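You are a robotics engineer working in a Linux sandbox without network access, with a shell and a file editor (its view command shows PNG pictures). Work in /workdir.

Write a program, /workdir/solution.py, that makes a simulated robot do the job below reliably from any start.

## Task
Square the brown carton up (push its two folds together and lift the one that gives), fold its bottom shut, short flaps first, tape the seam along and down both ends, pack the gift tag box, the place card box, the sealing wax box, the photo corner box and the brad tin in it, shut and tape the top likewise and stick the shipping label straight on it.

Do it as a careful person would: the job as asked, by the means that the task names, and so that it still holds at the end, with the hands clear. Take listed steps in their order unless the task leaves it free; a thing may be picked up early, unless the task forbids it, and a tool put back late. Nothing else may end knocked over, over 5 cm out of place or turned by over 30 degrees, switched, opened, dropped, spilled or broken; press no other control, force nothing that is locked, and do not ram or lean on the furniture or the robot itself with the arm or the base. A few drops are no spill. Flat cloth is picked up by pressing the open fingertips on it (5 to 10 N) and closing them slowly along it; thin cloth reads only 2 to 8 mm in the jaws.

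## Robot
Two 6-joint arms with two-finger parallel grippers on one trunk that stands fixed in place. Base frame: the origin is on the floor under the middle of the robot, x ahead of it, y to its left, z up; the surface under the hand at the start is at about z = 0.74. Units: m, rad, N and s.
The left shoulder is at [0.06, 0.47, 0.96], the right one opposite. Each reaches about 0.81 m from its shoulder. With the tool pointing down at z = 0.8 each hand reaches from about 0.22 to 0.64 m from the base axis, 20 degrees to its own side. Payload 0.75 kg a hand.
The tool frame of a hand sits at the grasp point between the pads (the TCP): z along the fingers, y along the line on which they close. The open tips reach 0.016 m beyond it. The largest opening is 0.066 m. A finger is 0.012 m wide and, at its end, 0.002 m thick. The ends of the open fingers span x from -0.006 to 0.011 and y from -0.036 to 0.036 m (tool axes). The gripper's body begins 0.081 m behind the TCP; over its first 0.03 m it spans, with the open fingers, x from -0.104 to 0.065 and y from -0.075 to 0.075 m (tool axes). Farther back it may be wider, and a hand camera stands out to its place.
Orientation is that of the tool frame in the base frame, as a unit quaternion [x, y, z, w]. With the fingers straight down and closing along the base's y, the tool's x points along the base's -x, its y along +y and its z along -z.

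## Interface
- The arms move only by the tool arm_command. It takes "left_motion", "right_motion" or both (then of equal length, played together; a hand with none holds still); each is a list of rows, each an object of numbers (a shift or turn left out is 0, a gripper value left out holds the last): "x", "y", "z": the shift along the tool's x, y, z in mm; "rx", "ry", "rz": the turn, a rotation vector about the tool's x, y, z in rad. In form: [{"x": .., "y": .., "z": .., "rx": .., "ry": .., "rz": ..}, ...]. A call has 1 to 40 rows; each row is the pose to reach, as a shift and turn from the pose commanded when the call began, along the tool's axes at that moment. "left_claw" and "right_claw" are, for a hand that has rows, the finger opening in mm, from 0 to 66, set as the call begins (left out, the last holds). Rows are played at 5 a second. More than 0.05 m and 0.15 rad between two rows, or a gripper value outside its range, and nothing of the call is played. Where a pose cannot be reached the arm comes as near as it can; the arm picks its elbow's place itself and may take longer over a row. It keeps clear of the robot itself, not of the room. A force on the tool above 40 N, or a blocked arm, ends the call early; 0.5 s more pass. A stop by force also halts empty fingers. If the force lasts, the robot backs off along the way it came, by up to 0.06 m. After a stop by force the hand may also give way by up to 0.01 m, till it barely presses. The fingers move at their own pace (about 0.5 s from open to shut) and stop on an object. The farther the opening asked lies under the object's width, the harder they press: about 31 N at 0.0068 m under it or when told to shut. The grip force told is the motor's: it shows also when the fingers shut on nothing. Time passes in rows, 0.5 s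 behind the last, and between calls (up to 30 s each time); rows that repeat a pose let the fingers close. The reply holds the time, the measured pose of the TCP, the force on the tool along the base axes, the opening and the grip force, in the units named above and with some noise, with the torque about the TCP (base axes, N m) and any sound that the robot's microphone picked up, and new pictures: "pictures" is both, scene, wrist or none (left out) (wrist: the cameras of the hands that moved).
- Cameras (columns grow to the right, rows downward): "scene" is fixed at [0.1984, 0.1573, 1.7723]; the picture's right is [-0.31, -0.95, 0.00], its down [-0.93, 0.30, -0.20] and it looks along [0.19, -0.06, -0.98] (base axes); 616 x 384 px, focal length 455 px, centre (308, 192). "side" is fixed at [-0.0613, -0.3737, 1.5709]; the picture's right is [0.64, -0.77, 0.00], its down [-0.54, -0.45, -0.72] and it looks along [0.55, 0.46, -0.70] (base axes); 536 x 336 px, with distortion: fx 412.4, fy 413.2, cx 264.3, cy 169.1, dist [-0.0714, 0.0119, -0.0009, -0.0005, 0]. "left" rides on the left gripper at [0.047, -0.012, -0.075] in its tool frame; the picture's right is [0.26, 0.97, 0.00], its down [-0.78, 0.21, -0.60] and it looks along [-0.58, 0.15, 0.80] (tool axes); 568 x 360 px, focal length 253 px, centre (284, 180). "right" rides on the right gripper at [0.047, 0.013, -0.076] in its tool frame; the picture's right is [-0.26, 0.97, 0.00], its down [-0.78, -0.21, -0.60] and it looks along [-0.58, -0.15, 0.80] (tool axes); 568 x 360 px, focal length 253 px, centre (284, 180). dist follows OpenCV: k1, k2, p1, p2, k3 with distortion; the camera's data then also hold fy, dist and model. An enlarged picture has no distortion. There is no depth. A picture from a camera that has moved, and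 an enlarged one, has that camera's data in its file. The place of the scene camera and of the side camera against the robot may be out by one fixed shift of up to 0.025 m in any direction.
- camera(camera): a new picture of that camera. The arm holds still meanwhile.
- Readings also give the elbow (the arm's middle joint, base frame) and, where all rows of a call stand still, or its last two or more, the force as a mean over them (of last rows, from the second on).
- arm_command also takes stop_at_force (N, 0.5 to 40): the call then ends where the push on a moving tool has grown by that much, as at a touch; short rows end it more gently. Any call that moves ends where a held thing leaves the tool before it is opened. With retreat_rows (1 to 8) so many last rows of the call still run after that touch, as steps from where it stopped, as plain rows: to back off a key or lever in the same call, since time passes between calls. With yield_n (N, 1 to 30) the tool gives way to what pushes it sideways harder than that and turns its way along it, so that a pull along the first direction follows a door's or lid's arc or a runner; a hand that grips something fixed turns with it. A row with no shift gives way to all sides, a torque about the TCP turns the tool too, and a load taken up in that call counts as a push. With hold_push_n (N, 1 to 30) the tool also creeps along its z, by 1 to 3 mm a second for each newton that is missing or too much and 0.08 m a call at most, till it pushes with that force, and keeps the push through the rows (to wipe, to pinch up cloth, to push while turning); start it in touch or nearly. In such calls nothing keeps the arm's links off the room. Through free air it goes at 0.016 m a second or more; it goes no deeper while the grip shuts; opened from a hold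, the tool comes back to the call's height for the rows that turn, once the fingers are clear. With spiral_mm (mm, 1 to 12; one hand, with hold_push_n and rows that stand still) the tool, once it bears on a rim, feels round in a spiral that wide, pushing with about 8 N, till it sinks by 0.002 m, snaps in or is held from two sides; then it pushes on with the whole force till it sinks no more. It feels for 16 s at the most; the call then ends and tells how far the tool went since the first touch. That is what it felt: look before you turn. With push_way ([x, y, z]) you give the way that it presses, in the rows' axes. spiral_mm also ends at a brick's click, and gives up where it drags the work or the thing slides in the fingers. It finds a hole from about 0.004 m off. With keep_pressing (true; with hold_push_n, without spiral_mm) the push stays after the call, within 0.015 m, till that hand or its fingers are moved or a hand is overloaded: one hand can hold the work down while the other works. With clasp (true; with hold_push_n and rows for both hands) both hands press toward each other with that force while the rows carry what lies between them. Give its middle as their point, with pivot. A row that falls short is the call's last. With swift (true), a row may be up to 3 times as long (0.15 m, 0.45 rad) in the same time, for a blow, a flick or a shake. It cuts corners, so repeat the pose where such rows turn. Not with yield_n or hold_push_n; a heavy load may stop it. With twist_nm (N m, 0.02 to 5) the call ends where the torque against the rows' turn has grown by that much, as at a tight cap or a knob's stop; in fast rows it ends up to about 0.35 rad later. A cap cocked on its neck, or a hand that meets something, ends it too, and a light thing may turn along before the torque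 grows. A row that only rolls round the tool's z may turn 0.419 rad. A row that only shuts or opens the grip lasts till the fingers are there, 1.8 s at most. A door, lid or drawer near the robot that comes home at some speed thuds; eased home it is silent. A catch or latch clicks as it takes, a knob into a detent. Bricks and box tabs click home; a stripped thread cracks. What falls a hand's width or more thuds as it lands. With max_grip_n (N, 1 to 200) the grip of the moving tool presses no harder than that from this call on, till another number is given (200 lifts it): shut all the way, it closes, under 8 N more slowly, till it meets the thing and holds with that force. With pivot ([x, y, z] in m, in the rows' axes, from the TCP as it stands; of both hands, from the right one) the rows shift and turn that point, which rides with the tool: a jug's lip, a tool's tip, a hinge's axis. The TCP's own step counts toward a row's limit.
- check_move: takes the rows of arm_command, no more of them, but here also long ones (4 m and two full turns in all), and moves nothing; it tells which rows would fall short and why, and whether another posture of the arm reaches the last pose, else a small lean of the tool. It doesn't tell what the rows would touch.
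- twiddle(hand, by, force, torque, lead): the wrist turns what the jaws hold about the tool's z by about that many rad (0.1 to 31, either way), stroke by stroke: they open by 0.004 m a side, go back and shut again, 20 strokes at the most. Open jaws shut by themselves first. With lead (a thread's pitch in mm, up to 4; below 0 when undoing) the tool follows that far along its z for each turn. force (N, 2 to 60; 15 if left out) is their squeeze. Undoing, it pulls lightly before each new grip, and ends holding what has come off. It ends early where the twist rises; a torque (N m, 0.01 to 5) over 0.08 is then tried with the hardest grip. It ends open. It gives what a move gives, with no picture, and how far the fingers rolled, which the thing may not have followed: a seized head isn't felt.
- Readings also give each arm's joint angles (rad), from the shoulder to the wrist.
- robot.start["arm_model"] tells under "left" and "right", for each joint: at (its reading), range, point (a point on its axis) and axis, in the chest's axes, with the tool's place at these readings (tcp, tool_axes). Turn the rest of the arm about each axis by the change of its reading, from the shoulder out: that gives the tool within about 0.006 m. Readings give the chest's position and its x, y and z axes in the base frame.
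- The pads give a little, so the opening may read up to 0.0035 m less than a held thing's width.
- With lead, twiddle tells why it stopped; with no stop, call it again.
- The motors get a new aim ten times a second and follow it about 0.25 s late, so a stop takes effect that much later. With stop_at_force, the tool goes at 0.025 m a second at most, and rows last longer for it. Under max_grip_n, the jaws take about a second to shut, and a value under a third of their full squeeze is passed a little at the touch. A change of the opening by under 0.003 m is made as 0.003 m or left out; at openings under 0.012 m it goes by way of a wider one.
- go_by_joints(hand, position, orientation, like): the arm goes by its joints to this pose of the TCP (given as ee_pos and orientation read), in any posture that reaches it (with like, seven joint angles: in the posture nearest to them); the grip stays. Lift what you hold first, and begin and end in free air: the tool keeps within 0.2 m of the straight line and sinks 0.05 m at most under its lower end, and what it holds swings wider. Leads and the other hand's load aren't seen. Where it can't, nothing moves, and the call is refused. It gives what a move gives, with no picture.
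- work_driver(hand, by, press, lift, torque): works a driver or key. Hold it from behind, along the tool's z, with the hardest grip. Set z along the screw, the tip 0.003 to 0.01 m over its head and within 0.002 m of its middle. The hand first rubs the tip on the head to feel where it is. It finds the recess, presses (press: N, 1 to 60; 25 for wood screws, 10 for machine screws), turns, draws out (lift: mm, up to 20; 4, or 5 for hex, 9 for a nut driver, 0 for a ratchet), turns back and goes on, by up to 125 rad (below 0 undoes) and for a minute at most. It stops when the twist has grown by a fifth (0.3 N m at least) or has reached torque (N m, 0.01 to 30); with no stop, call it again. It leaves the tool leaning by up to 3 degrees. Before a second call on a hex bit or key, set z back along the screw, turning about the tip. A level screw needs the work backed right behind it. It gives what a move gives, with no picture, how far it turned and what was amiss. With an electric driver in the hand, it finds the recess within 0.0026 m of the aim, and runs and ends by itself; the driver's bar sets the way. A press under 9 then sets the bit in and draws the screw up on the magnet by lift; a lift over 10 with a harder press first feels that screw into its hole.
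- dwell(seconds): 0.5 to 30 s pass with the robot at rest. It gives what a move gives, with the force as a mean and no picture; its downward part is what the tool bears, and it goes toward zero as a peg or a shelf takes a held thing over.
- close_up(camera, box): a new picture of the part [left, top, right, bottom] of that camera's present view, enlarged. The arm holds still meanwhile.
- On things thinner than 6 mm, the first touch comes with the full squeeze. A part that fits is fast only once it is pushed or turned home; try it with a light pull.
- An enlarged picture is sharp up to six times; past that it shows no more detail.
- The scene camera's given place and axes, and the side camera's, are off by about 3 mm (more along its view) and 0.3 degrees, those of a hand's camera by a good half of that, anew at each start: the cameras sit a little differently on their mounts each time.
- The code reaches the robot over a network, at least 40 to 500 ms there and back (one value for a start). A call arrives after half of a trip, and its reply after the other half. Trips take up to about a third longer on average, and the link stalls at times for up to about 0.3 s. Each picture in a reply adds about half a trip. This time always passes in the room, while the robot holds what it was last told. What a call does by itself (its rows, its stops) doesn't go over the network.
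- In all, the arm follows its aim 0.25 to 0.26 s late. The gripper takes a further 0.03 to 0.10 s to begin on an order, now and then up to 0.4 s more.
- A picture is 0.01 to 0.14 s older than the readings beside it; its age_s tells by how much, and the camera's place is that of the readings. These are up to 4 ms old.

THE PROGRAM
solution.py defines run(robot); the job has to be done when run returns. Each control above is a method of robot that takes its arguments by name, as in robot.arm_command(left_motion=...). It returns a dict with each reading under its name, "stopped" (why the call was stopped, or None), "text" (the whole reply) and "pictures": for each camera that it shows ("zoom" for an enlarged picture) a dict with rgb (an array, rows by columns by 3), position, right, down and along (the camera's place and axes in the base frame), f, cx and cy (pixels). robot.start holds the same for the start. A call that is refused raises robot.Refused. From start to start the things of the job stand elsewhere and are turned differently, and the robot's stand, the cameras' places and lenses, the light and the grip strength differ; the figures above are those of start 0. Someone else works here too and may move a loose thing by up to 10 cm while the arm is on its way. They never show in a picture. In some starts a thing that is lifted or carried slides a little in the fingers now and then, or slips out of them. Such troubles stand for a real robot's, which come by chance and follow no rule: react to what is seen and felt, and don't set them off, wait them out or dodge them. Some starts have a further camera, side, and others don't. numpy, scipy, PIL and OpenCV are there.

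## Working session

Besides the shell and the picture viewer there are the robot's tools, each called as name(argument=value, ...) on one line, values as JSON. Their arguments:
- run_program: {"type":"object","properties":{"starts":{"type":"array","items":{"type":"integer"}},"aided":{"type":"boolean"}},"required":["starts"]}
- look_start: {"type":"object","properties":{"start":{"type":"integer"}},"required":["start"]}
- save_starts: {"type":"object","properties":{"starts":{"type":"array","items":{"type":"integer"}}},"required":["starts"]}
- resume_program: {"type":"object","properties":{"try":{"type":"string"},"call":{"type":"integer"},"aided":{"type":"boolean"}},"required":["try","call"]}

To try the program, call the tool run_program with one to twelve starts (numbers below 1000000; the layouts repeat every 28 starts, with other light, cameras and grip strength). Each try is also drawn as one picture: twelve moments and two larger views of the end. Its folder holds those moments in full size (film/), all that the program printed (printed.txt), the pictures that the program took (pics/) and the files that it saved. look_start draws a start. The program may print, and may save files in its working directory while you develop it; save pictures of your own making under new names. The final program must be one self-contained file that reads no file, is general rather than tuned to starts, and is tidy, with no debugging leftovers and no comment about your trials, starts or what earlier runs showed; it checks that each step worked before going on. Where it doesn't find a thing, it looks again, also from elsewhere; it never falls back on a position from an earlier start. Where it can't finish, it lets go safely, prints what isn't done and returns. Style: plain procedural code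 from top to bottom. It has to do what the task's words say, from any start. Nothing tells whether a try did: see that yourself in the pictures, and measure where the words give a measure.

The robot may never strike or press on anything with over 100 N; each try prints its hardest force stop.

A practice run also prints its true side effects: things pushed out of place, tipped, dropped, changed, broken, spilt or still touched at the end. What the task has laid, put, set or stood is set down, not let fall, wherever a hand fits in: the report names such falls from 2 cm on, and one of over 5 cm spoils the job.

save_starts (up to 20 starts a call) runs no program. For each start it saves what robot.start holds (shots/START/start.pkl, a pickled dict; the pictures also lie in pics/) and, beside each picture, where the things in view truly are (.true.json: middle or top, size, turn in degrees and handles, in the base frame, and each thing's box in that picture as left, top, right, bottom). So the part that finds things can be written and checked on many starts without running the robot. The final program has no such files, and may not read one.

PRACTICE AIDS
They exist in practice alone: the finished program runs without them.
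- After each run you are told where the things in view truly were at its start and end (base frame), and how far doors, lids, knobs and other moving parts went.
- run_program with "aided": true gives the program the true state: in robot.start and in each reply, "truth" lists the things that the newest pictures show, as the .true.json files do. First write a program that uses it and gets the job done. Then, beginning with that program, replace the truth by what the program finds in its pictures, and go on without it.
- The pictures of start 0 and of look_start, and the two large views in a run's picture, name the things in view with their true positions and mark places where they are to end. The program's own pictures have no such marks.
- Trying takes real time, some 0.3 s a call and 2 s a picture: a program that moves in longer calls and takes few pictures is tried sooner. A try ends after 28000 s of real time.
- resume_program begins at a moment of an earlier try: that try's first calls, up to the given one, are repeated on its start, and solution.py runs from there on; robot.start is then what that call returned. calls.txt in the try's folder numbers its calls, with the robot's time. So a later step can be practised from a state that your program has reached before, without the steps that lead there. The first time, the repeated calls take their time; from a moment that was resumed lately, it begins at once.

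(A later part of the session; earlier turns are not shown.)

```bash
cd /workdir && wc -l src/*.py && cat src/p1_core.py src/p2_motion.py
```

```text
  195 src/p1_core.py
  340 src/p2_motion.py
  275 src/p3_camera.py
  300 src/p4_seeing.py
  286 src/p5_carton.py
   95 src/p6_flaps.py
  323 src/p7_taping.py
  175 src/p8_packing.py
   49 src/p9_run.py
 2038 total
"""Square a carton up, tape its bottom, pack it, tape its top and label it, with two arms."""
import cv2
import numpy as np
from scipy import ndimage
from scipy.optimize import minimize
from scipy.spatial.transform import Rotation


class Failed(Exception):
    """A step could not be done as planned."""


# ------------------------------------------------------------------ geometry

X, Y, Z = np.eye(3)
DEG = np.pi / 180
TABLE = 0.74


def unit(v):
    return np.asarray(v, float) / np.linalg.norm(v)


def rot(axis, angle):
    """The turn about a unit axis."""
    x, y, z = axis
    K = np.array([[0, -z, y], [z, 0, -x], [-y, x, 0]])
    return np.eye(3) + np.sin(angle) * K + (1 - np.cos(angle)) * K @ K


def turn_by(v):
    return Rotation.from_rotvec(v).as_matrix()


def turn_of(R):
    return Rotation.from_matrix(R).as_rotvec()


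def frame(z, x):
    """Axes with this z, and with x as near as can be to the given one."""
    z = unit(z)
    x = unit(x - z * (z @ x))
    return np.c_[x, np.cross(z, x), z]


def pose(p, R=np.eye(3)):
    T = np.eye(4)
    T[:3, :3], T[:3, 3] = R, p
    return T


def inverse(T):
    return pose(-T[:3, :3].T @ T[:3, 3], T[:3, :3].T)


def apply(T, points):
    return np.asarray(points, float) @ T[:3, :3].T + T[:3, 3]


def shifted(T, d):
    return pose(T[:3, 3] + d, T[:3, :3])


def between(A, B, t):
    return pose(A[:3, 3] + t * (B[:3, 3] - A[:3, 3]), A[:3, :3] @ turn_by(t * turn_of(A[:3, :3].T @ B[:3, :3])))


def gap(A, B):
    """Distance and angle between two poses."""
    return np.linalg.norm(B[:3, 3] - A[:3, 3]), np.arccos(np.clip((np.sum(A[:3, :3] * B[:3, :3]) - 1) / 2, -1, 1))


def heading(degrees):
    return np.array([np.cos(degrees * DEG), np.sin(degrees * DEG), 0])


def bearing(v):
    return np.arctan2(v[1], v[0]) / DEG


def wrap(value, period):
    return (value + period / 2) % period - period / 2


def placed(spot, z=0.0):
    """The frame of a thing that stands at spot = (x, y, turn in degrees)."""
    return pose([spot[0], spot[1], z], rot(Z, spot[2] * DEG))


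def tool(azimuth, tilt, roll=0):
    """Tool axes: the fingers lean by tilt from straight down toward azimuth; with no roll they close level."""
    return rot(Z, azimuth * DEG) @ rot(Y, np.pi - tilt * DEG) @ rot(Z, roll * DEG)


def tip(p, R):
    """The tool pose that puts the fingertips at p."""
    return pose(p - 0.016 * R[:, 2], R)


def touch(p, R):
    """The tool pose that puts the shut fingertips over p, with their lowest corner at its height."""
    return tip(p - (corners((-0.004, 0.008), (-0.002, 0.002), (0,)) @ R[2]).min() * Z, R)


def corners(x, y, z):
    return np.array([[a, b, c] for a in x for b in y for c in z], float)


def shell(x, y, z, step=0.02):
    """Points all over the faces of a box."""
    grid = corners(*[np.linspace(a, b, int(np.ceil((b - a) / step)) + 1) for a, b in (x, y, z)])
    return grid[np.isin(grid[:, 0], x) | np.isin(grid[:, 1], y) | np.isin(grid[:, 2], z)]


# ------------------------------------------------------------------ kinematics

SIDE = {'left': 1, 'right': -1}
SHOULDER = {hand: np.array([0.06, 0.47 * side, 0.96]) for hand, side in SIDE.items()}
UPPER, FORE, HAND, UPRIGHT = 0.3058, 0.3, 0.1998, 1.3748
LIMITS = np.array([[-3.054, 3.054], [-1.815, 1.221], [0.035, 3.106], [-3.054, 3.054], [-1.832, 2.199], [-3.054, 3.054]])
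FLANGE = rot(Y, np.pi / 2)
MOUNT = {hand: np.eye(4) for hand in SIDE}      # how each arm truly stands against its drawing


def links(hand, q):
    """A point on each joint's axis, the axes, and the tool's pose, as the robot itself reckons them."""
    m, shoulder = -SIDE[hand], SHOULDER[hand]
    A = rot(Z, m * q[0])
    elbow = shoulder + A @ rot(Y, q[1] - UPRIGHT)[:, 0] * UPPER
    B = A @ rot(Y, q[1] + q[2] - np.pi / 2)
    wrist = elbow + B[:, 0] * FORE
    C = B @ rot(X, m * q[3]) @ rot(Y, q[4])
    R = C @ rot(X, m * q[5]) @ FLANGE
    points = np.array([shoulder, shoulder, elbow, wrist, wrist, wrist])
    axes = np.array([m * Z, A[:, 1], A[:, 1], m * B[:, 0], C[:, 1], m * C[:, 0]])
    return points, axes, pose(wrist + R[:, 2] * HAND, R)


def nominal(hand, q):
    return links(hand, q)[2]


def forward(hand, q):
    return MOUNT[hand] @ nominal(hand, q)


def wrist_of(T):
    return T[:3, 3] - T[:3, 2] * HAND


def postures(hand, T):
    """Both sets of joint angles that give this pose; none where it is out of reach."""
    m, T = -SIDE[hand], inverse(MOUNT[hand]) @ T
    d = wrist_of(T) - SHOULDER[hand]
    r = np.linalg.norm(d)
    if not 0.05 < r < UPPER + FORE - 0.001:
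        return []
    yaw, rise = np.arctan2(d[1], d[0]), np.arcsin(d[2] / r)
    lift = UPRIGHT - rise - np.arccos((UPPER ** 2 + r * r - FORE ** 2) / (2 * UPPER * r))
    bend = np.pi / 2 - rise + np.arccos((FORE ** 2 + r * r - UPPER ** 2) / (2 * FORE * r)) - lift
    M = (rot(Z, yaw) @ rot(Y, lift + bend - np.pi / 2)).T @ T[:3, :3] @ FLANGE.T
    pitch = np.arccos(np.clip(M[0, 0], -1, 1))
    return [np.array([m * yaw, lift, bend, m * np.arctan2(s * M[1, 0], -s * M[2, 0]), s * pitch,
                      m * np.arctan2(s * M[0, 1], s * M[0, 2])]) for s in (1, -1)]


def nearest(hand, T, near):
    """The joint angles for this pose that follow on from near."""
    found = postures(hand, T)
    if not found:
        raise Failed(f'the {hand} hand cannot reach {np.round(T[:3, 3], 2)}')
    for q in found:
        q[[3, 5]] = near[[3, 5]] + wrap(q - near, 2 * np.pi)[[3, 5]]
    return min(found, key=lambda q: np.abs(q - near).sum())


def slack(q):
    """How far the joints are from their ends."""
    return min((q - LIMITS[:, 0]).min(), (LIMITS[:, 1] - q).min())


def hand_points(hand, opening):
    """Points on the outside of a hand, in its tool frame: rail, two cameras, motor, wrist and fingers."""
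    y = -0.012 * SIDE[hand]
    parts = [shell((-0.022, 0.022), (-0.075, 0.075), (-0.1, -0.072), 0.03),
             shell((0.036, 0.062), (y - 0.018, y + 0.018), (-0.09, -0.066), 0.04),
             shell((-0.098, -0.065), (-0.022, 0.022), (-0.135, -0.098), 0.04),
             shell((-0.122, -0.098), (-0.022, 0.022), (-0.135, -0.115), 0.05),
             shell((-0.07, 0.036), (-0.03, 0.03), (-0.15, -0.113), 0.04),
             shell((-0.035, 0.035), (-0.035, 0.035), (-0.235, -0.15), 0.04)]
    for z in (0.016, 0.004, -0.012, -0.03, -0.046, -0.06):
        t = min(1, (0.016 - z) / 0.062)
        outer = opening / 2 + 0.002 + 0.023 * t
        parts.append(corners((-0.004 - 0.023 * t, 0.008 + 0.019 * t), (-outer, outer), (z,)))
    return np.vstack(parts)


# ------------------------------------------------------------------ the arms

STATE = {}      # the robot, its newest readings and the scene camera
ARM = {}        # for each hand: calibration, aim, command and what it bears
BLOCKS = {}     # for each thing, the boxes that the hands keep clear of

HOME = np.array([-0.85, -0.3, 2.0, 0.0, 1.25, 0.0])
STIFFNESS = np.array([110, 106, 150, 30, 60, 20.])
# A joint's lag in degrees: constant, per N m of weight, friction, and friction per N m.
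LAG = np.array([[0.05, 0, 0.15, 0], [0.2, 0.1, 0.5, 0.068], [0.15, 0.025, 0.4, 0.016],
                [0, 0.2, 0.2, 0], [0, 0.2, 0.22, 0], [0, 0, 0.25, 0]])
LAG_SPREAD = np.array([[0.1, 0, 0.05, 0], [0.2, 0.06, 0.1, 0.015], [0.2, 0.04, 0.1, 0.01],
                       [0.15, 0.2, 0.08, 0], [0.15, 0.2, 0.08, 0], [0.2, 0, 0.1, 0]])
FINGERTIP = np.array([0, 0, 0.016])
NO_FORCE = (FINGERTIP, np.zeros(3))


def call(control, **arguments):
    reply = getattr(STATE['robot'], control)(**arguments)
    STATE['readings'].update(reply)
    return reply


def joints(hand):
    return np.delete(STATE['readings'][hand + '_joint angles'], 2)


def width(hand):
    return STATE['readings'][hand + '_width']


def actual(hand):
    """Where the tool truly is: the joint readings, put right by the calibration."""
    return forward(hand, joints(hand) + ARM[hand]['offset'])


def fingertip(hand):
    return apply(actual(hand), FINGERTIP)


def aim(hand):
    return forward(hand, ARM[hand]['q'])


def begin(robot):
    STATE.update(robot=robot, readings=dict(robot.start), doubts=[])
    for hand in SIDE:
        q = joints(hand)
        ARM[hand] = dict(offset=np.zeros(6), q=q, way=np.zeros(6), bias=np.zeros(6), lag=LAG.copy(), seen=[],
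                         command=nominal(hand, q), load=NO_FORCE, push=NO_FORCE, held=np.zeros((0, 3)), opening=0.066)
    BLOCKS['table'] = [((0.9, 0, 0), 0.8, 2.0, TABLE)]
    BLOCKS['trunk'] = [((-0.2, 0, 0), 0.37, 0.62, 0.833)] + [((*s[:2], 0), 0.075, 0.075, 1.0) for s in SHOULDER.values()]


def distance(points, spot, a, b, top):
    """The least distance of the points from a box that stands at a spot, with this half length, half width and top."""
    p = (points - [spot[0], spot[1], top]) @ rot(Z, spot[2] * DEG)
    d = np.c_[np.abs(p[:, 0]) - a, np.abs(p[:, 1]) - b, p[:, 2]]
    return (np.linalg.norm(np.maximum(d, 0), axis=1) + np.minimum(d.max(1), 0)).min()


def clearance(points, skip=()):
    """The least distance of the points from the known things."""
    return min(distance(points, *box) for name, boxes in BLOCKS.items() if name not in skip for box in boxes)


def room(hand, poses, opening=None, skip=()):
    """The least clearance of a hand, with what it holds, over these poses."""
    points = np.vstack([hand_points(hand, ARM[hand]['opening'] if opening is None else opening), ARM[hand]['held']])
    return clearance(np.vstack([apply(T, points) for T in poses]), skip)


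def torques(hand, q):
    """The joint torques from the arm's own weight, and those from what the hand bears and pushes."""
    points, axes, T = links(hand, q)

    def of(p, force):
        return np.einsum('ij,ij->i', np.cross(p - points, force), axes)

    own = (of(points[0] + 0.7 * (points[2] - points[0]), -7.8 * Z) * [1, 1, 0, 0, 0, 0]
           + of((points[2] + points[3]) / 2, -10.9 * Z) * [1, 1, 1, 0, 0, 0] + of(apply(T, [-0.013, 0, -0.115]), -11 * Z))
    return own, sum(of(apply(T, p), -force) for p, force in (ARM[hand]['load'], ARM[hand]['push']))


def lag_terms(hand):
    arm = ARM[hand]
    own, outer = torques(hand, arm['q'])
    return np.c_[np.ones(6), own, -arm['way'], -arm['way'] * np.abs(own + outer)], outer / STIFFNESS


def command_for(hand, q):
    """Take q as the new aim and give the joint angles to ask for, allowing for sag, friction and pushing."""
    arm = ARM[hand]
    arm['way'] = np.clip(arm['way'] + (q - arm['q']) / (0.25 * DEG), -1, 1)
    arm['q'] = q
    terms, give = lag_terms(hand)
    return q - arm['offset'] - (terms * arm['lag']).sum(1) * DEG - give + arm['bias']


def learn_lag(hand, before, asked):
    """Refit the lag of the joints that have just made a free move."""
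    arm = ARM[hand]
    if arm['push'][1].any():
        return
    q = joints(hand)
    terms, give = lag_terms(hand)
    error = (q - asked - give) / DEG
    usable = (np.abs(q - before) > 0.7 * DEG) & (np.abs(arm['way']) > 0.99) & (np.abs(error - (terms * arm['lag']).sum(1)) < 1.5)
    usable[[3, 5]] &= abs(q[4]) > 0.3
    arm['seen'] = arm['seen'][-99:] + [(terms * usable[:, None], error * usable)]
    weight = 4 * 0.97 ** np.arange(len(arm['seen']))[::-1]
    for j in range(6):
        A = np.array([t[j] for t, _ in arm['seen']])
        left = (np.array([e[j] for _, e in arm['seen']]) - A @ LAG[j]) * weight
        A = A * LAG_SPREAD[j] * weight[:, None]
        arm['lag'][j] = LAG[j] + LAG_SPREAD[j] * np.linalg.solve(A.T @ A + np.eye(4), A.T @ left)


def push(hand, force, at=FINGERTIP):
    """From the next move on, the hand presses with this force at this point of the tool."""
    ARM[hand]['push'] = (np.asarray(at, float), np.asarray(force, float))


def hop(hand, q, last_resort=False):
    """Go to these joint angles in one move by the joints."""
    arm = ARM[hand]
    kept, before = dict(arm), joints(hand)
    arm['bias'] = np.zeros(6)
    asked = np.clip(command_for(hand, q), LIMITS[:, 0] + 0.01, LIMITS[:, 1] - 0.01)
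    T = nominal(hand, asked)
    try:
        reply = call('go_by_joints', hand=hand, position=T[:3, 3].tolist(), like=np.insert(asked, 2, 0).tolist(),
                     orientation=Rotation.from_matrix(T[:3, :3]).as_quat().tolist())
    except STATE['robot'].Refused:
        arm.update(kept)
        if np.abs(q - arm['q']).max() < 0.3:
            if last_resort:
                raise Failed(f'the {hand} arm found no way') from None
            return play({hand: np.linspace(arm['q'], q, 5)[1:]})
        hop(hand, (arm['q'] + q) / 2, last_resort)
        return hop(hand, q, last_resort)
    arm['command'] = T
    if reply['stopped']:
        halted(hand)
        if 'held thing' not in reply['stopped']:
            raise Failed(reply['stopped'])
        return hop(hand, q, last_resort)
    learn_lag(hand, before, asked)


def halted(hand):
    """After a stop, the aim is where the arm has come to."""
    q = joints(hand)
    ARM[hand].update(q=q + ARM[hand]['offset'], way=np.zeros(6), command=nominal(hand, q))


def travel(hand, goal, skip=()):
    """Go to these joint angles through free air, raising the arm on the way as far as it needs."""
    start = ARM[hand]['q']
    ways = []
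    for lift in (0, 0.15, 0.3, 0.5, 0.7):
        up = np.array([0, lift, 0, 0, 0, 0])
        stops = [start, start - up, goal - up, goal] if lift else [start, goal]
        path = np.vstack([np.linspace(a, b, int(np.abs(b - a).max() / 0.08) + 2) for a, b in zip(stops, stops[1:])])
        free = room(hand, [forward(hand, q) for q in path], skip=skip)
        ways.append((free - 0.01 * lift, stops))
        if free > min(0.04, room(hand, [aim(hand), forward(hand, goal)], skip=skip) - 0.004):
            break
    stops = max(ways, key=lambda way: way[0])[1]
    for a, b in zip(stops, stops[1:]):
        for q in np.linspace(a, b, int(np.abs(b - a).max() / 1.8) + 2)[1:]:
            hop(hand, q)


def play(paths, hold=0, **options):
    """Follow joint paths of equal length by rows, with one hand or both."""
    paths = {hand: list(path) + [path[-1]] * hold for hand, path in paths.items()}
    before = {hand: joints(hand) for hand in paths}
    rows = {hand: [ARM[hand]['command']] for hand in paths}
    count = len(next(iter(paths.values())))
    for i in range(count):
        asked = {hand: command_for(hand, path[i]) for hand, path in paths.items()}
        ends = {hand: nominal(hand, q) for hand, q in asked.items()}
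        n = 1 + int(max(np.max(np.divide(gap(rows[hand][-1], T), (0.048, 0.145))) for hand, T in ends.items()))
        for hand, T in ends.items():
            rows[hand] += [between(rows[hand][-1], T, (k + 1) / n) for k in range(n)]
    for first in range(1, len(next(iter(rows.values()))), 40):
        motions = {}
        for hand in paths:
            steps = [inverse(ARM[hand]['command']) @ T for T in rows[hand][first:first + 40]]
            motions[hand + '_motion'] = [dict(zip(('x', 'y', 'z', 'rx', 'ry', 'rz'),
                                                  np.r_[1000 * D[:3, 3], turn_of(D[:3, :3])].tolist())) for D in steps]
        reply = call('arm_command', **motions, **options)
        for hand in paths:
            ARM[hand]['command'] = rows[hand][first:first + 40][-1]
        STATE['sounds'] = STATE.get('sounds', '') + ' '.join(s for s in reply['text'].split('\n') if s.startswith('heard'))
        if reply['stopped'] or 'short by' in reply['text']:
            return carry_on(paths, reply['stopped'], options)
    for hand in paths:
        learn_lag(hand, before[hand], asked[hand])


def carry_on(paths, stopped, options):
    """After a call has ended early: give up if a hand met something, else take up the paths again."""
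    for hand in paths:
        halted(hand)
    if stopped and 'held thing' not in stopped:
        for hand in paths:
            push(hand, np.zeros(3))
            hop(hand, ARM[hand]['q'], True)
        raise Failed(stopped)
    apart = sum(np.array([np.add(*gap(aim(hand), forward(hand, q))) for q in path]) for hand, path in paths.items())
    nearest_row = min(int(np.argmin(apart)) + 1, len(apart) - 1)
    for hand, path in paths.items():
        hop(hand, path[nearest_row], True)
    if nearest_row + 1 < len(apart):
        play({hand: path[nearest_row + 1:] for hand, path in paths.items()}, **options)


def trace(starts, ways, step=0.03, turn=0.1):
    """Joint paths, in time with each other, along straight lines through the poses of each hand."""
    count = max(len(way) for way in ways.values())
    ways = {hand: [forward(hand, starts[hand])] + list(way) + [way[-1]] * (count - len(way)) for hand, way in ways.items()}
    paths = {hand: [starts[hand]] for hand in ways}
    for i in range(count):
        n = 1 + int(max(np.max(np.divide(gap(way[i], way[i + 1]), (step, turn))) for way in ways.values()) - 1e-3)
        for hand, way in ways.items():
            for k in range(n):
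                paths[hand].append(nearest(hand, between(way[i], way[i + 1], (k + 1) / n), paths[hand][-1]))
    return {hand: np.array(path[1:]) for hand, path in paths.items()}


def go(step=0.03, turn=0.1, hold=0, **ways):
    """Move the named hands along straight lines to a pose, or through a list of poses."""
    ways = {hand: [way] if isinstance(way, np.ndarray) else way for hand, way in ways.items()}
    paths = trace({hand: ARM[hand]['q'] for hand in ways}, ways, step, turn)
    for hand, path in paths.items():
        if min(slack(q - ARM[hand]['offset']) for q in path) < 0:
            raise Failed(f'a joint of the {hand} arm would come to its end')
    play(paths, hold)


def together(stations):
    """Turn a list of {hand: pose} into {hand: list of poses}."""
    return {hand: [station[hand] for station in stations] for hand in stations[0]}


def ease(hand, way):
    """The best posture to begin this way in, and how well the arm gets through it: below 0, it doesn't."""
    stretch = 6 * (0.598 - max(np.linalg.norm(wrist_of(T) - SHOULDER[hand]) for T in way))
    options = []
    for start in postures(hand, way[0]):
        try:
            path = trace({hand: start}, {hand: way}, 0.06, 0.25)[hand]
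        except Failed:
            break
        score = min(min(slack(q - ARM[hand]['offset']) for q in path) - 0.04, np.abs(path[:, 4]).min() - 0.15, stretch, 0.25)
        options.append((score - 0.003 * np.abs(start - ARM[hand]['q']).max(), start))
    return max(options, key=lambda option: option[0], default=(min(stretch, -0.04), None))


def spare(hand, way, opening=None, skip=()):
    """How much a hand has to spare on this way, in its joints and in room: below 0, it doesn't get through."""
    return min(ease(hand, way)[0], 8 * room(hand, way, opening, skip))


def choose(hand, ways, opening=None, skip=(), enough=0.08):
    """The first of these ways that the hand has enough to spare on, else the best of them."""
    rated = []
    for way in ways:
        rated.append((spare(hand, way, opening, skip), way))
        if rated[-1][0] >= enough:
            break
    return max(rated, key=lambda option: option[0])[1]


def best_plan(margins, starts, steps):
    """The values that leave the most to spare in all the margins, searched from the best of the starts."""
    def tightness(x):
        return np.log(np.exp(-np.clip(margins(x), -2, 2) / 0.02).sum())

    start = np.array(min(starts, key=tightness), float)
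    simplex = start + np.vstack([np.zeros(len(steps)), np.diag(steps)])
    return minimize(tightness, start, method='Nelder-Mead', options=dict(initial_simplex=simplex, maxfev=25 * len(steps))).x


def approach(hand, way, opening=None, skip=()):
    """Travel to the first of these poses, in a posture from which the others can be reached."""
    start = ease(hand, way)[1]
    if start is None:
        raise Failed(f'the {hand} hand cannot reach {np.round(way[0][:3, 3], 2)}')
    travel(hand, start, skip)
    if opening is not None:
        jaws(**{hand: opening})


def settle(*hands):
    """Take out what is left between aim and actual place."""
    for _ in range(3):
        off = [hand for hand in hands if gap(actual(hand), aim(hand))[0] > 0.0015]
        if not off:
            return
        for hand in off:
            arm = ARM[hand]
            error = arm['q'] - joints(hand) - arm['offset']
            error = np.clip(error, -DEG, DEG) * (np.abs(error) > 0.1 * DEG)
            arm['bias'] = arm['bias'] + error
            arm['way'] = np.where(error != 0, np.sign(error), arm['way'])
        play({hand: [ARM[hand]['q']] for hand in off})


def let_down(step, **goals):
    """Come down to these poses; the last few millimetres by the shoulders alone, which stop the most exactly."""
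    levers = {hand: np.linalg.norm((T[:3, 3] - SHOULDER[hand])[:2]) for hand, T in goals.items()}
    for hand, lever in levers.items():
        ARM[hand]['bias'] = ARM[hand]['bias'] - np.eye(6)[1] * 0.003 / lever
    go(step, **goals)
    for _ in range(3):
        over = {hand: (fingertip(hand) - apply(T, FINGERTIP))[2] for hand, T in goals.items()}
        high = [hand for hand in goals if over[hand] > 0.0006]
        if not high:
            return
        for hand in high:
            ARM[hand]['bias'] = ARM[hand]['bias'] + np.eye(6)[1] * min(over[hand], 0.005) / levers[hand]
        play({hand: [ARM[hand]['q']] for hand in high})


def jaws(**openings):
    """Set the named hands' openings, in m."""
    for hand, opening in openings.items():
        ARM[hand]['opening'] = opening
    play({hand: [ARM[hand]['q']] for hand in openings}, 2, **{hand + '_claw': 1000 * w for hand, w in openings.items()})


def park(*hands):
    for hand in hands or SIDE:
        if np.abs(ARM[hand]['q'] - HOME).max() > 0.01:
            travel(hand, HOME)
```

```bash
cd /workdir && cat src/p5_carton.py
```

```text
# ------------------------------------------------------------------ squaring and turning the carton

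PLACE = {}      # where on the table each part of the job is done


def come_near(ways, opening):
    """Bring both hands to the start of their ways, which is in free air."""
    for hand, way in ways.items():
        approach(hand, way)
    jaws(left=opening, right=opening)


def still_there():
    """With the hands near it, see whether the carton has stayed where it was."""
    before = SPOT['carton']
    return apart(see_carton(), before) < 0.012


def rise(*hands, by=0.1):
    for hand in hands:
        push(hand, np.zeros(3))
    go(**{hand: shifted(aim(hand), by * Z) for hand in hands})


def clasp(spot, across, z, turned, off):
    """Both hands flat on the carton's end walls, so far off them, having turned it away from the robot by so much."""
    a = heading(spot[2])
    forth = rot(a, turned * DEG) @ heading(spot[2] - 90)
    poses = {}
    for hand, side in SIDE.items():
        R = frame(-side * a * np.cos(10 * DEG) + forth * np.sin(10 * DEG), forth)
        poses[hand] = pose(at(spot, side * (LENGTH / 2 + off), across, z) - R @ [-0.004, 0, 0.015], R)
    return poses


def clasp_spare(spot, across, z):
    ways = together([clasp(spot, across, z, 0, 0.02), clasp(spot, across, z, 0, -0.008), clasp(spot, across, 0.915, 90, 0)])
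    return min(spare(hand, way, 0.046, ('carton',)) for hand, way in ways.items())


def plan_middle():
    """Choose the place between the tray and the tape gun where the carton is turned over."""
    near = max(STATE['mat'][0] - MAT_SIZE[0] / 2 + 0.08, 0.4)
    spots = [np.array([x, SPOT['tray'][1] - y, 90]) for x in near + np.arange(0, 0.07, 0.02) for y in np.arange(0.24, 0.33, 0.01)]
    PLACE['middle'] = max(spots, key=lambda spot: clasp_spare(spot, 0, 0.853) - 0.5 * spot[0])


def floor_room(spot):
    """How far the carton would be from the other things if it stood at this spot."""
    a, b = (0.185, 0.123) if STATE['stance'] == 'flat' else (LENGTH / 2, BREADTH / 2)
    return clearance(apply(placed(spot), shell((-a, a), (-b, b), (0.745, 0.746), 0.03)), ('table', 'carton'))


def floor_path(goal):
    """Spots from the carton's place to the goal that keep it clear of the other things."""
    spot, t = SPOT['carton'][:3], np.linspace(0, 1, 9)[:, None]
    paths = [spot + (goal - spot) * np.minimum(1, t * pace) for pace in ([1, 1, 1], [1, 1, 2], [2, 2, 1])]
    return max(paths, key=lambda path: min(0.02, *map(floor_room, path[1:])))


def slide_flat(goal):
    """Press two fingertips on the flat carton and slide it to the goal."""
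    path, ways = floor_path(goal), {}
    for hand, side in SIDE.items():
        points = [at(step, 0.07 * side, 0, TABLE + 0.014) for step in path]
        points = [points[0] + 0.06 * Z, points[0] + 0.012 * Z] + points
        ways[hand] = choose(hand, [[touch(p, tool(bearing(points[6] - SHOULDER[hand]) + turn, tilt)) for p in points]
                                   for tilt in (25, 35, 45) for turn in (0, 20 * side)], 0, ('table', 'carton'))
        approach(hand, ways[hand])
    jaws(left=0, right=0)
    if not still_there():
        return
    go(**{hand: way[1] for hand, way in ways.items()})
    for hand in SIDE:
        push(hand, -6 * Z)
    go(0.008, **{hand: way[2] for hand, way in ways.items()})
    go(0.012, **{hand: way[3:] for hand, way in ways.items()})
    behind = {hand: (aim(hand) - actual(hand))[:3, 3] * [1, 1, 0] for hand in SIDE}
    go(0.012, **{hand: shifted(aim(hand), np.clip(behind[hand], -0.015, 0.015)) for hand in SIDE})
    rise(*SIDE, by=0.08)
    expect_carton('flat', goal)


def fold_tool(spot, hand, tilt, turn=0):
    return tool(spot[2] + 90 + 90 * SIDE[hand] + turn, tilt, -90 * SIDE[hand])


def folds(spot, angle, squeeze=0.0, slid=0.0, height=0.749):
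    """Where the fingertips hold the two folds with the walls at this angle, if they aim into them by squeeze."""
    across, sunk = -0.025 - squeeze / 2, np.interp(angle, (20, 60, 100, 130), (0, 0.005, 0.005, 0))
    low = TABLE + np.interp(angle, (25, 70), (0.0025, 0.0055))
    high = max(height, 0.7435 - sunk + 0.15 * np.sin(angle * DEG))
    return dict(left=at(spot, 0.18 + slid - squeeze, across, low + squeeze / 5),
                right=at(spot, -0.042 + slid + squeeze - 0.15 * np.cos(angle * DEG), across, high + squeeze / 5))


def fold_ways(spot, hand, angle=0):
    """Ways for a hand to come down beside its fold."""
    p = folds(spot, angle, -0.012 * (angle > 0))[hand] + 0.012 * (hand == 'left') * heading(spot[2])
    return [[tip(p + up * Z, fold_tool(spot, hand, tilt, turn)) for up in (0.08, 0.014, 0)]
            for turn in (0, 15 * SIDE[hand]) for tilt in ((33, 30) if hand == 'left' else (30, 26))]


def squaring_spare(spot):
    """What there is to spare in opening the carton out at this spot, and in clasping it afterward."""
    opened = np.r_[at(spot, 0.06 + drift_for(spot), 0, 0)[:2], spot[2]]
    clasping = [spare(hand, [T], 0.046, ('carton',)) + 0.05 for hand, T in clasp(opened, 0, 0.853, 0, 0.02).items()]
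    return [8 * floor_room(spot)] + clasping + [max(spare(hand, way[2:], 0, ('table', 'carton')) for way in fold_ways(spot, hand)[1::2])
                                                for hand in SIDE]


def drift_for(spot):
    """How far the carton is slid to the right while it opens, so that it ends up in the middle."""
    return np.clip(PLACE['middle'][1] - spot[1] - 0.07, -0.06, 0)


def open_out(height):
    """Push the two folds together, lift the right one, which gives, and take it well over the top, as it springs back."""
    spot, start = SPOT['carton'][:3], SPOT['carton'][3] * (STATE['stance'] == 'lying')
    if start:
        spot = np.r_[at(spot, 0.075 * np.cos(start * DEG) - 0.07, 0, 0)[:2], spot[2]]
    a, drift, level = heading(spot[2]), drift_for(spot) * (start < 60), height + 0.0008
    ways = {hand: choose(hand, fold_ways(spot, hand, start), 0, ('table', 'carton'), 0.04) for hand in SIDE}
    high = choose('right', [[tip(folds(spot, angle, 0, drift)['right'], fold_tool(spot, 'right', 45, turn)) for angle in (90, 140)]
                            for turn in (0, -15, -30)], 0, ('carton',))[0]

    def hands(angles, squeezes):
        stations = []
        for angle, squeeze in np.broadcast(angles, squeezes):
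            points = folds(spot, angle, squeeze / 1000, drift * np.interp(angle, (60, 90), (0, 1)), level)
            lean = between(ways['right'][-1], high, np.interp(angle, (max(start, 30), 130), (0, 1)))
            stations.append(dict(left=tip(points['left'], ways['left'][-1][:3, :3]), right=tip(points['right'], lean[:3, :3])))
        return together(stations)

    def span():
        return np.linalg.norm(fingertip('left') - fingertip('right'))

    def withdraw():
        go(0.006, **hands([0], -8))
        go(0.01, **{hand: [aim(hand) @ pose(-0.03 * Z), shifted(aim(hand) @ pose(-0.03 * Z), 0.06 * Z)] for hand in SIDE})

    approach('left', ways['left'])
    approach('right', ways['right'] + hands([90, 140], 0)['right'])
    jaws(left=0, right=0)
    if not still_there():
        return
    go(0.015, **{hand: way[1] for hand, way in ways.items()})
    let_down(0.005, left=ways['left'][2], right=hands([start], -12 * (start > 0))['right'][0])
    if not start:
        if fingertip('left')[2] > TABLE + 0.006:
            return withdraw()
        go(0.004, left=hands([0], 4)['left'])
        go(0.005, **hands([0], 14))
        for _ in range(2):
            miss = height - fingertip('right')[2]
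            if abs(miss) < 0.0016:
                break
            go(0.005, **hands([0], 2))
            level += np.clip(miss, -0.003, 0.003)
            down = hands([0], 0)['right'][0]
            go(0.005, right=[shifted(down, -0.003 * a), shifted(down, 0.014 * Z - 0.003 * a)])
            let_down(0.005, right=down)
            go(0.005, **hands([0], 14))
        flat = span()
        go(0.01, **hands([4, 6, 8, 10, 12, 15, 18, 21, 25], [15, 16, 17, 18, 18, 15, 12, 10, 8]))
        if not 0.004 < flat - span() < 0.015:
            go(0.01, **hands([15, 8, 3, 0], [10, 10, 10, 6]))
            return withdraw()
    go(0.012, **hands(np.r_[np.arange(start or 29, 94, 3), 95], 4))
    go(0.02, left=[shifted(aim('left'), 0.01 * a + 0.03 * Z), shifted(aim('left'), 0.14 * a + 0.18 * Z)])
    go(0.015, right=hands([*range(100, 141, 5), 140, *range(135, 94, -5)], 2)['right']
       + [shifted(hands([92], 0)['right'][0], 0.05 * Z - 0.02 * a)])
    expect_carton('lying', np.r_[at(spot, 0.06 + drift, 0, 0)[:2], spot[2]], wall=80)


def square_up():
    plan_middle()
    x = PLACE['middle'][0]
    goal = best_plan(lambda spot: squaring_spare(spot) + [0.25 - 0.014 * abs(spot[2] - 90), 0.2 - 3 * abs(spot[0] - x)],
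                     [(x + dx, SPOT['tray'][1] - y, turn) for dx in (-0.02, 0.01) for y in (0.32, 0.34) for turn in (84, 90, 96)],
                     [0.015, 0.01, 4])
    enough = min(0.04, min(squaring_spare(goal)) - 0.03)
    for height in (0.749, 0.749, 0.7503, 0.7477, 0.749, 0.7515, 0.7465):
        for _ in range(5 * (STATE['stance'] == 'flat')):
            if apart(SPOT['carton'], goal) < 0.03 and min(squaring_spare(SPOT['carton'][:3])) > enough:
                break
            slide_flat(goal)
            see_carton()
        open_out(height)
        park()
        if STATE['stance'] == 'flat':
            see_carton()
            continue
        seen = see_carton(walls=(80, 55, 30, 8))
        if seen[3] > 70:
            return
        if seen[3] < 10:
            expect_carton('flat', seen)
            see_carton()
    raise Failed('the carton did not open out')


def turn_over(across, z, goal, goal_z, top):
    """Clasp the carton by its end walls and give it a quarter turn. The goal is where the clasped points end up."""
    for _ in range(3):
        spot = SPOT['carton'][:3]
        start = np.r_[at(spot, 0, across, 0)[:2], spot[2]]
        stations = [clasp(start, 0, z + 0.12, 0, 0.04), clasp(start, 0, z, 0, 0.024), clasp(start, 0, z, 0, -0.008),
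                    clasp(start, 0, top, 0, -0.008)]
        stations += [clasp(start + (goal - start) * t / 90, 0, top, t, -0.008) for t in range(5, 91, 5)]
        stations += [clasp(goal, 0, goal_z, 90, -0.008), clasp(goal, 0, goal_z, 90, 0.025), clasp(goal, 0, goal_z + 0.13, 90, 0.04)]
        come_near(together(stations), 0.046)
        if still_there():
            break
    go(**stations[1])
    settle(*SIDE)
    go(0.005, **stations[2])
    go(0.015, **together(stations[3:-3]))
    go(0.008, **together(stations[-3:-1]))
    go(**stations[-1])
    park()


def stand_on_top():
    goal = PLACE['middle']
    turn_over(0, 0.853, goal + [0.025, 0, 0], 0.864, 0.92)
    expect_carton('inverted', goal - [0.01, 0, 0])
    see_carton()


def swinging_ways(hand, spot, end, line, reach, count=2):
    """Ways for shut fingertips to push a wall round, ahead of its middle, then close in on it and shift it to the end spot."""
    side, turn = SIDE[hand], end[2] - spot[2]
    stations = [(0, 0, 0.02, 0.05), (0, 0, 0.02, 0), *[(t, 0, 0.003, 0) for t in np.linspace(0, 1, count)],
                (1, 0, -0.004, 0), (1, 1, -0.004, 0), (1, 1, 0.02, 0), (1, 1, 0.02, 0.05)]

    def fingers(turned, shift, off, up, tilt, follow):
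        now, lead = line + turned * turn, np.clip((1 - turned) * turn, -22, 22)
        p = on_top(spot + shift * (end - spot), 0, 0, up - 0.022) + side * (reach + off) / np.cos(lead * DEG) * heading(now + lead)
        return tip(p, tool(follow * (now - 90) - 90 * side, tilt))

    return [[fingers(*station, tilt, follow) for station in stations] for follow in (0.5, 0.3) for tilt in (45, 38, 55)]


def best_stroke(goal):
    """How much nearer to the goal one stroke brings the carton, the line of the fingertips, their reach, and where it ends."""
    spot, strokes = SPOT['carton'][:3], []
    for quarter, reach in ((0, LENGTH / 2), (90, BREADTH / 2)):
        line = (spot[2] + quarter) % 180
        turn = np.clip(line + goal[2] - spot[2], 36, 144) - line
        along = heading(line + turn)
        end = spot + along * (along @ (goal - spot)) + turn * Z
        strokes.append(((apart(spot, goal) - apart(end, goal)) * (abs(line - 90) < 62), line, reach, end))
    return max(strokes, key=lambda stroke: stroke[0])


def swing_to(goal):
    """Take the carton between two fingertips and turn it, stroke by stroke, until it stands at the goal."""
    for _ in range(9):
        gain, line, reach, end = best_stroke(goal)
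        if gain < 0.014:
            return park()
        ways = {hand: choose(hand, swinging_ways(hand, SPOT['carton'][:3], end, line, reach, 19), 0, ('carton',)) for hand in SIDE}
        come_near(ways, 0)
        if not still_there():
            continue
        go(**{hand: way[1] for hand, way in ways.items()})
        go(0.006, **{hand: way[2] for hand, way in ways.items()})
        go(0.012, **{hand: way[3:] for hand, way in ways.items()})
        expect_carton(STATE['stance'], end)
        see_carton()
    raise Failed('the carton could not be turned round')


def stand_upright():
    goal = PLACE['middle']
    swing_to(goal)
    turn_over(-0.03, 0.864, goal + [0.02, 0, 0], 0.8465, 0.915)
    STATE['taped'] = True
    expect_carton('lying', goal + [0.02, 0, 0], np.zeros(4))
    see_carton()
    turn_over(-0.033, 0.851, goal + [0.0325, 0, 0], 0.824, 0.9)
    expect_carton('upright', goal)
    see_carton()
```

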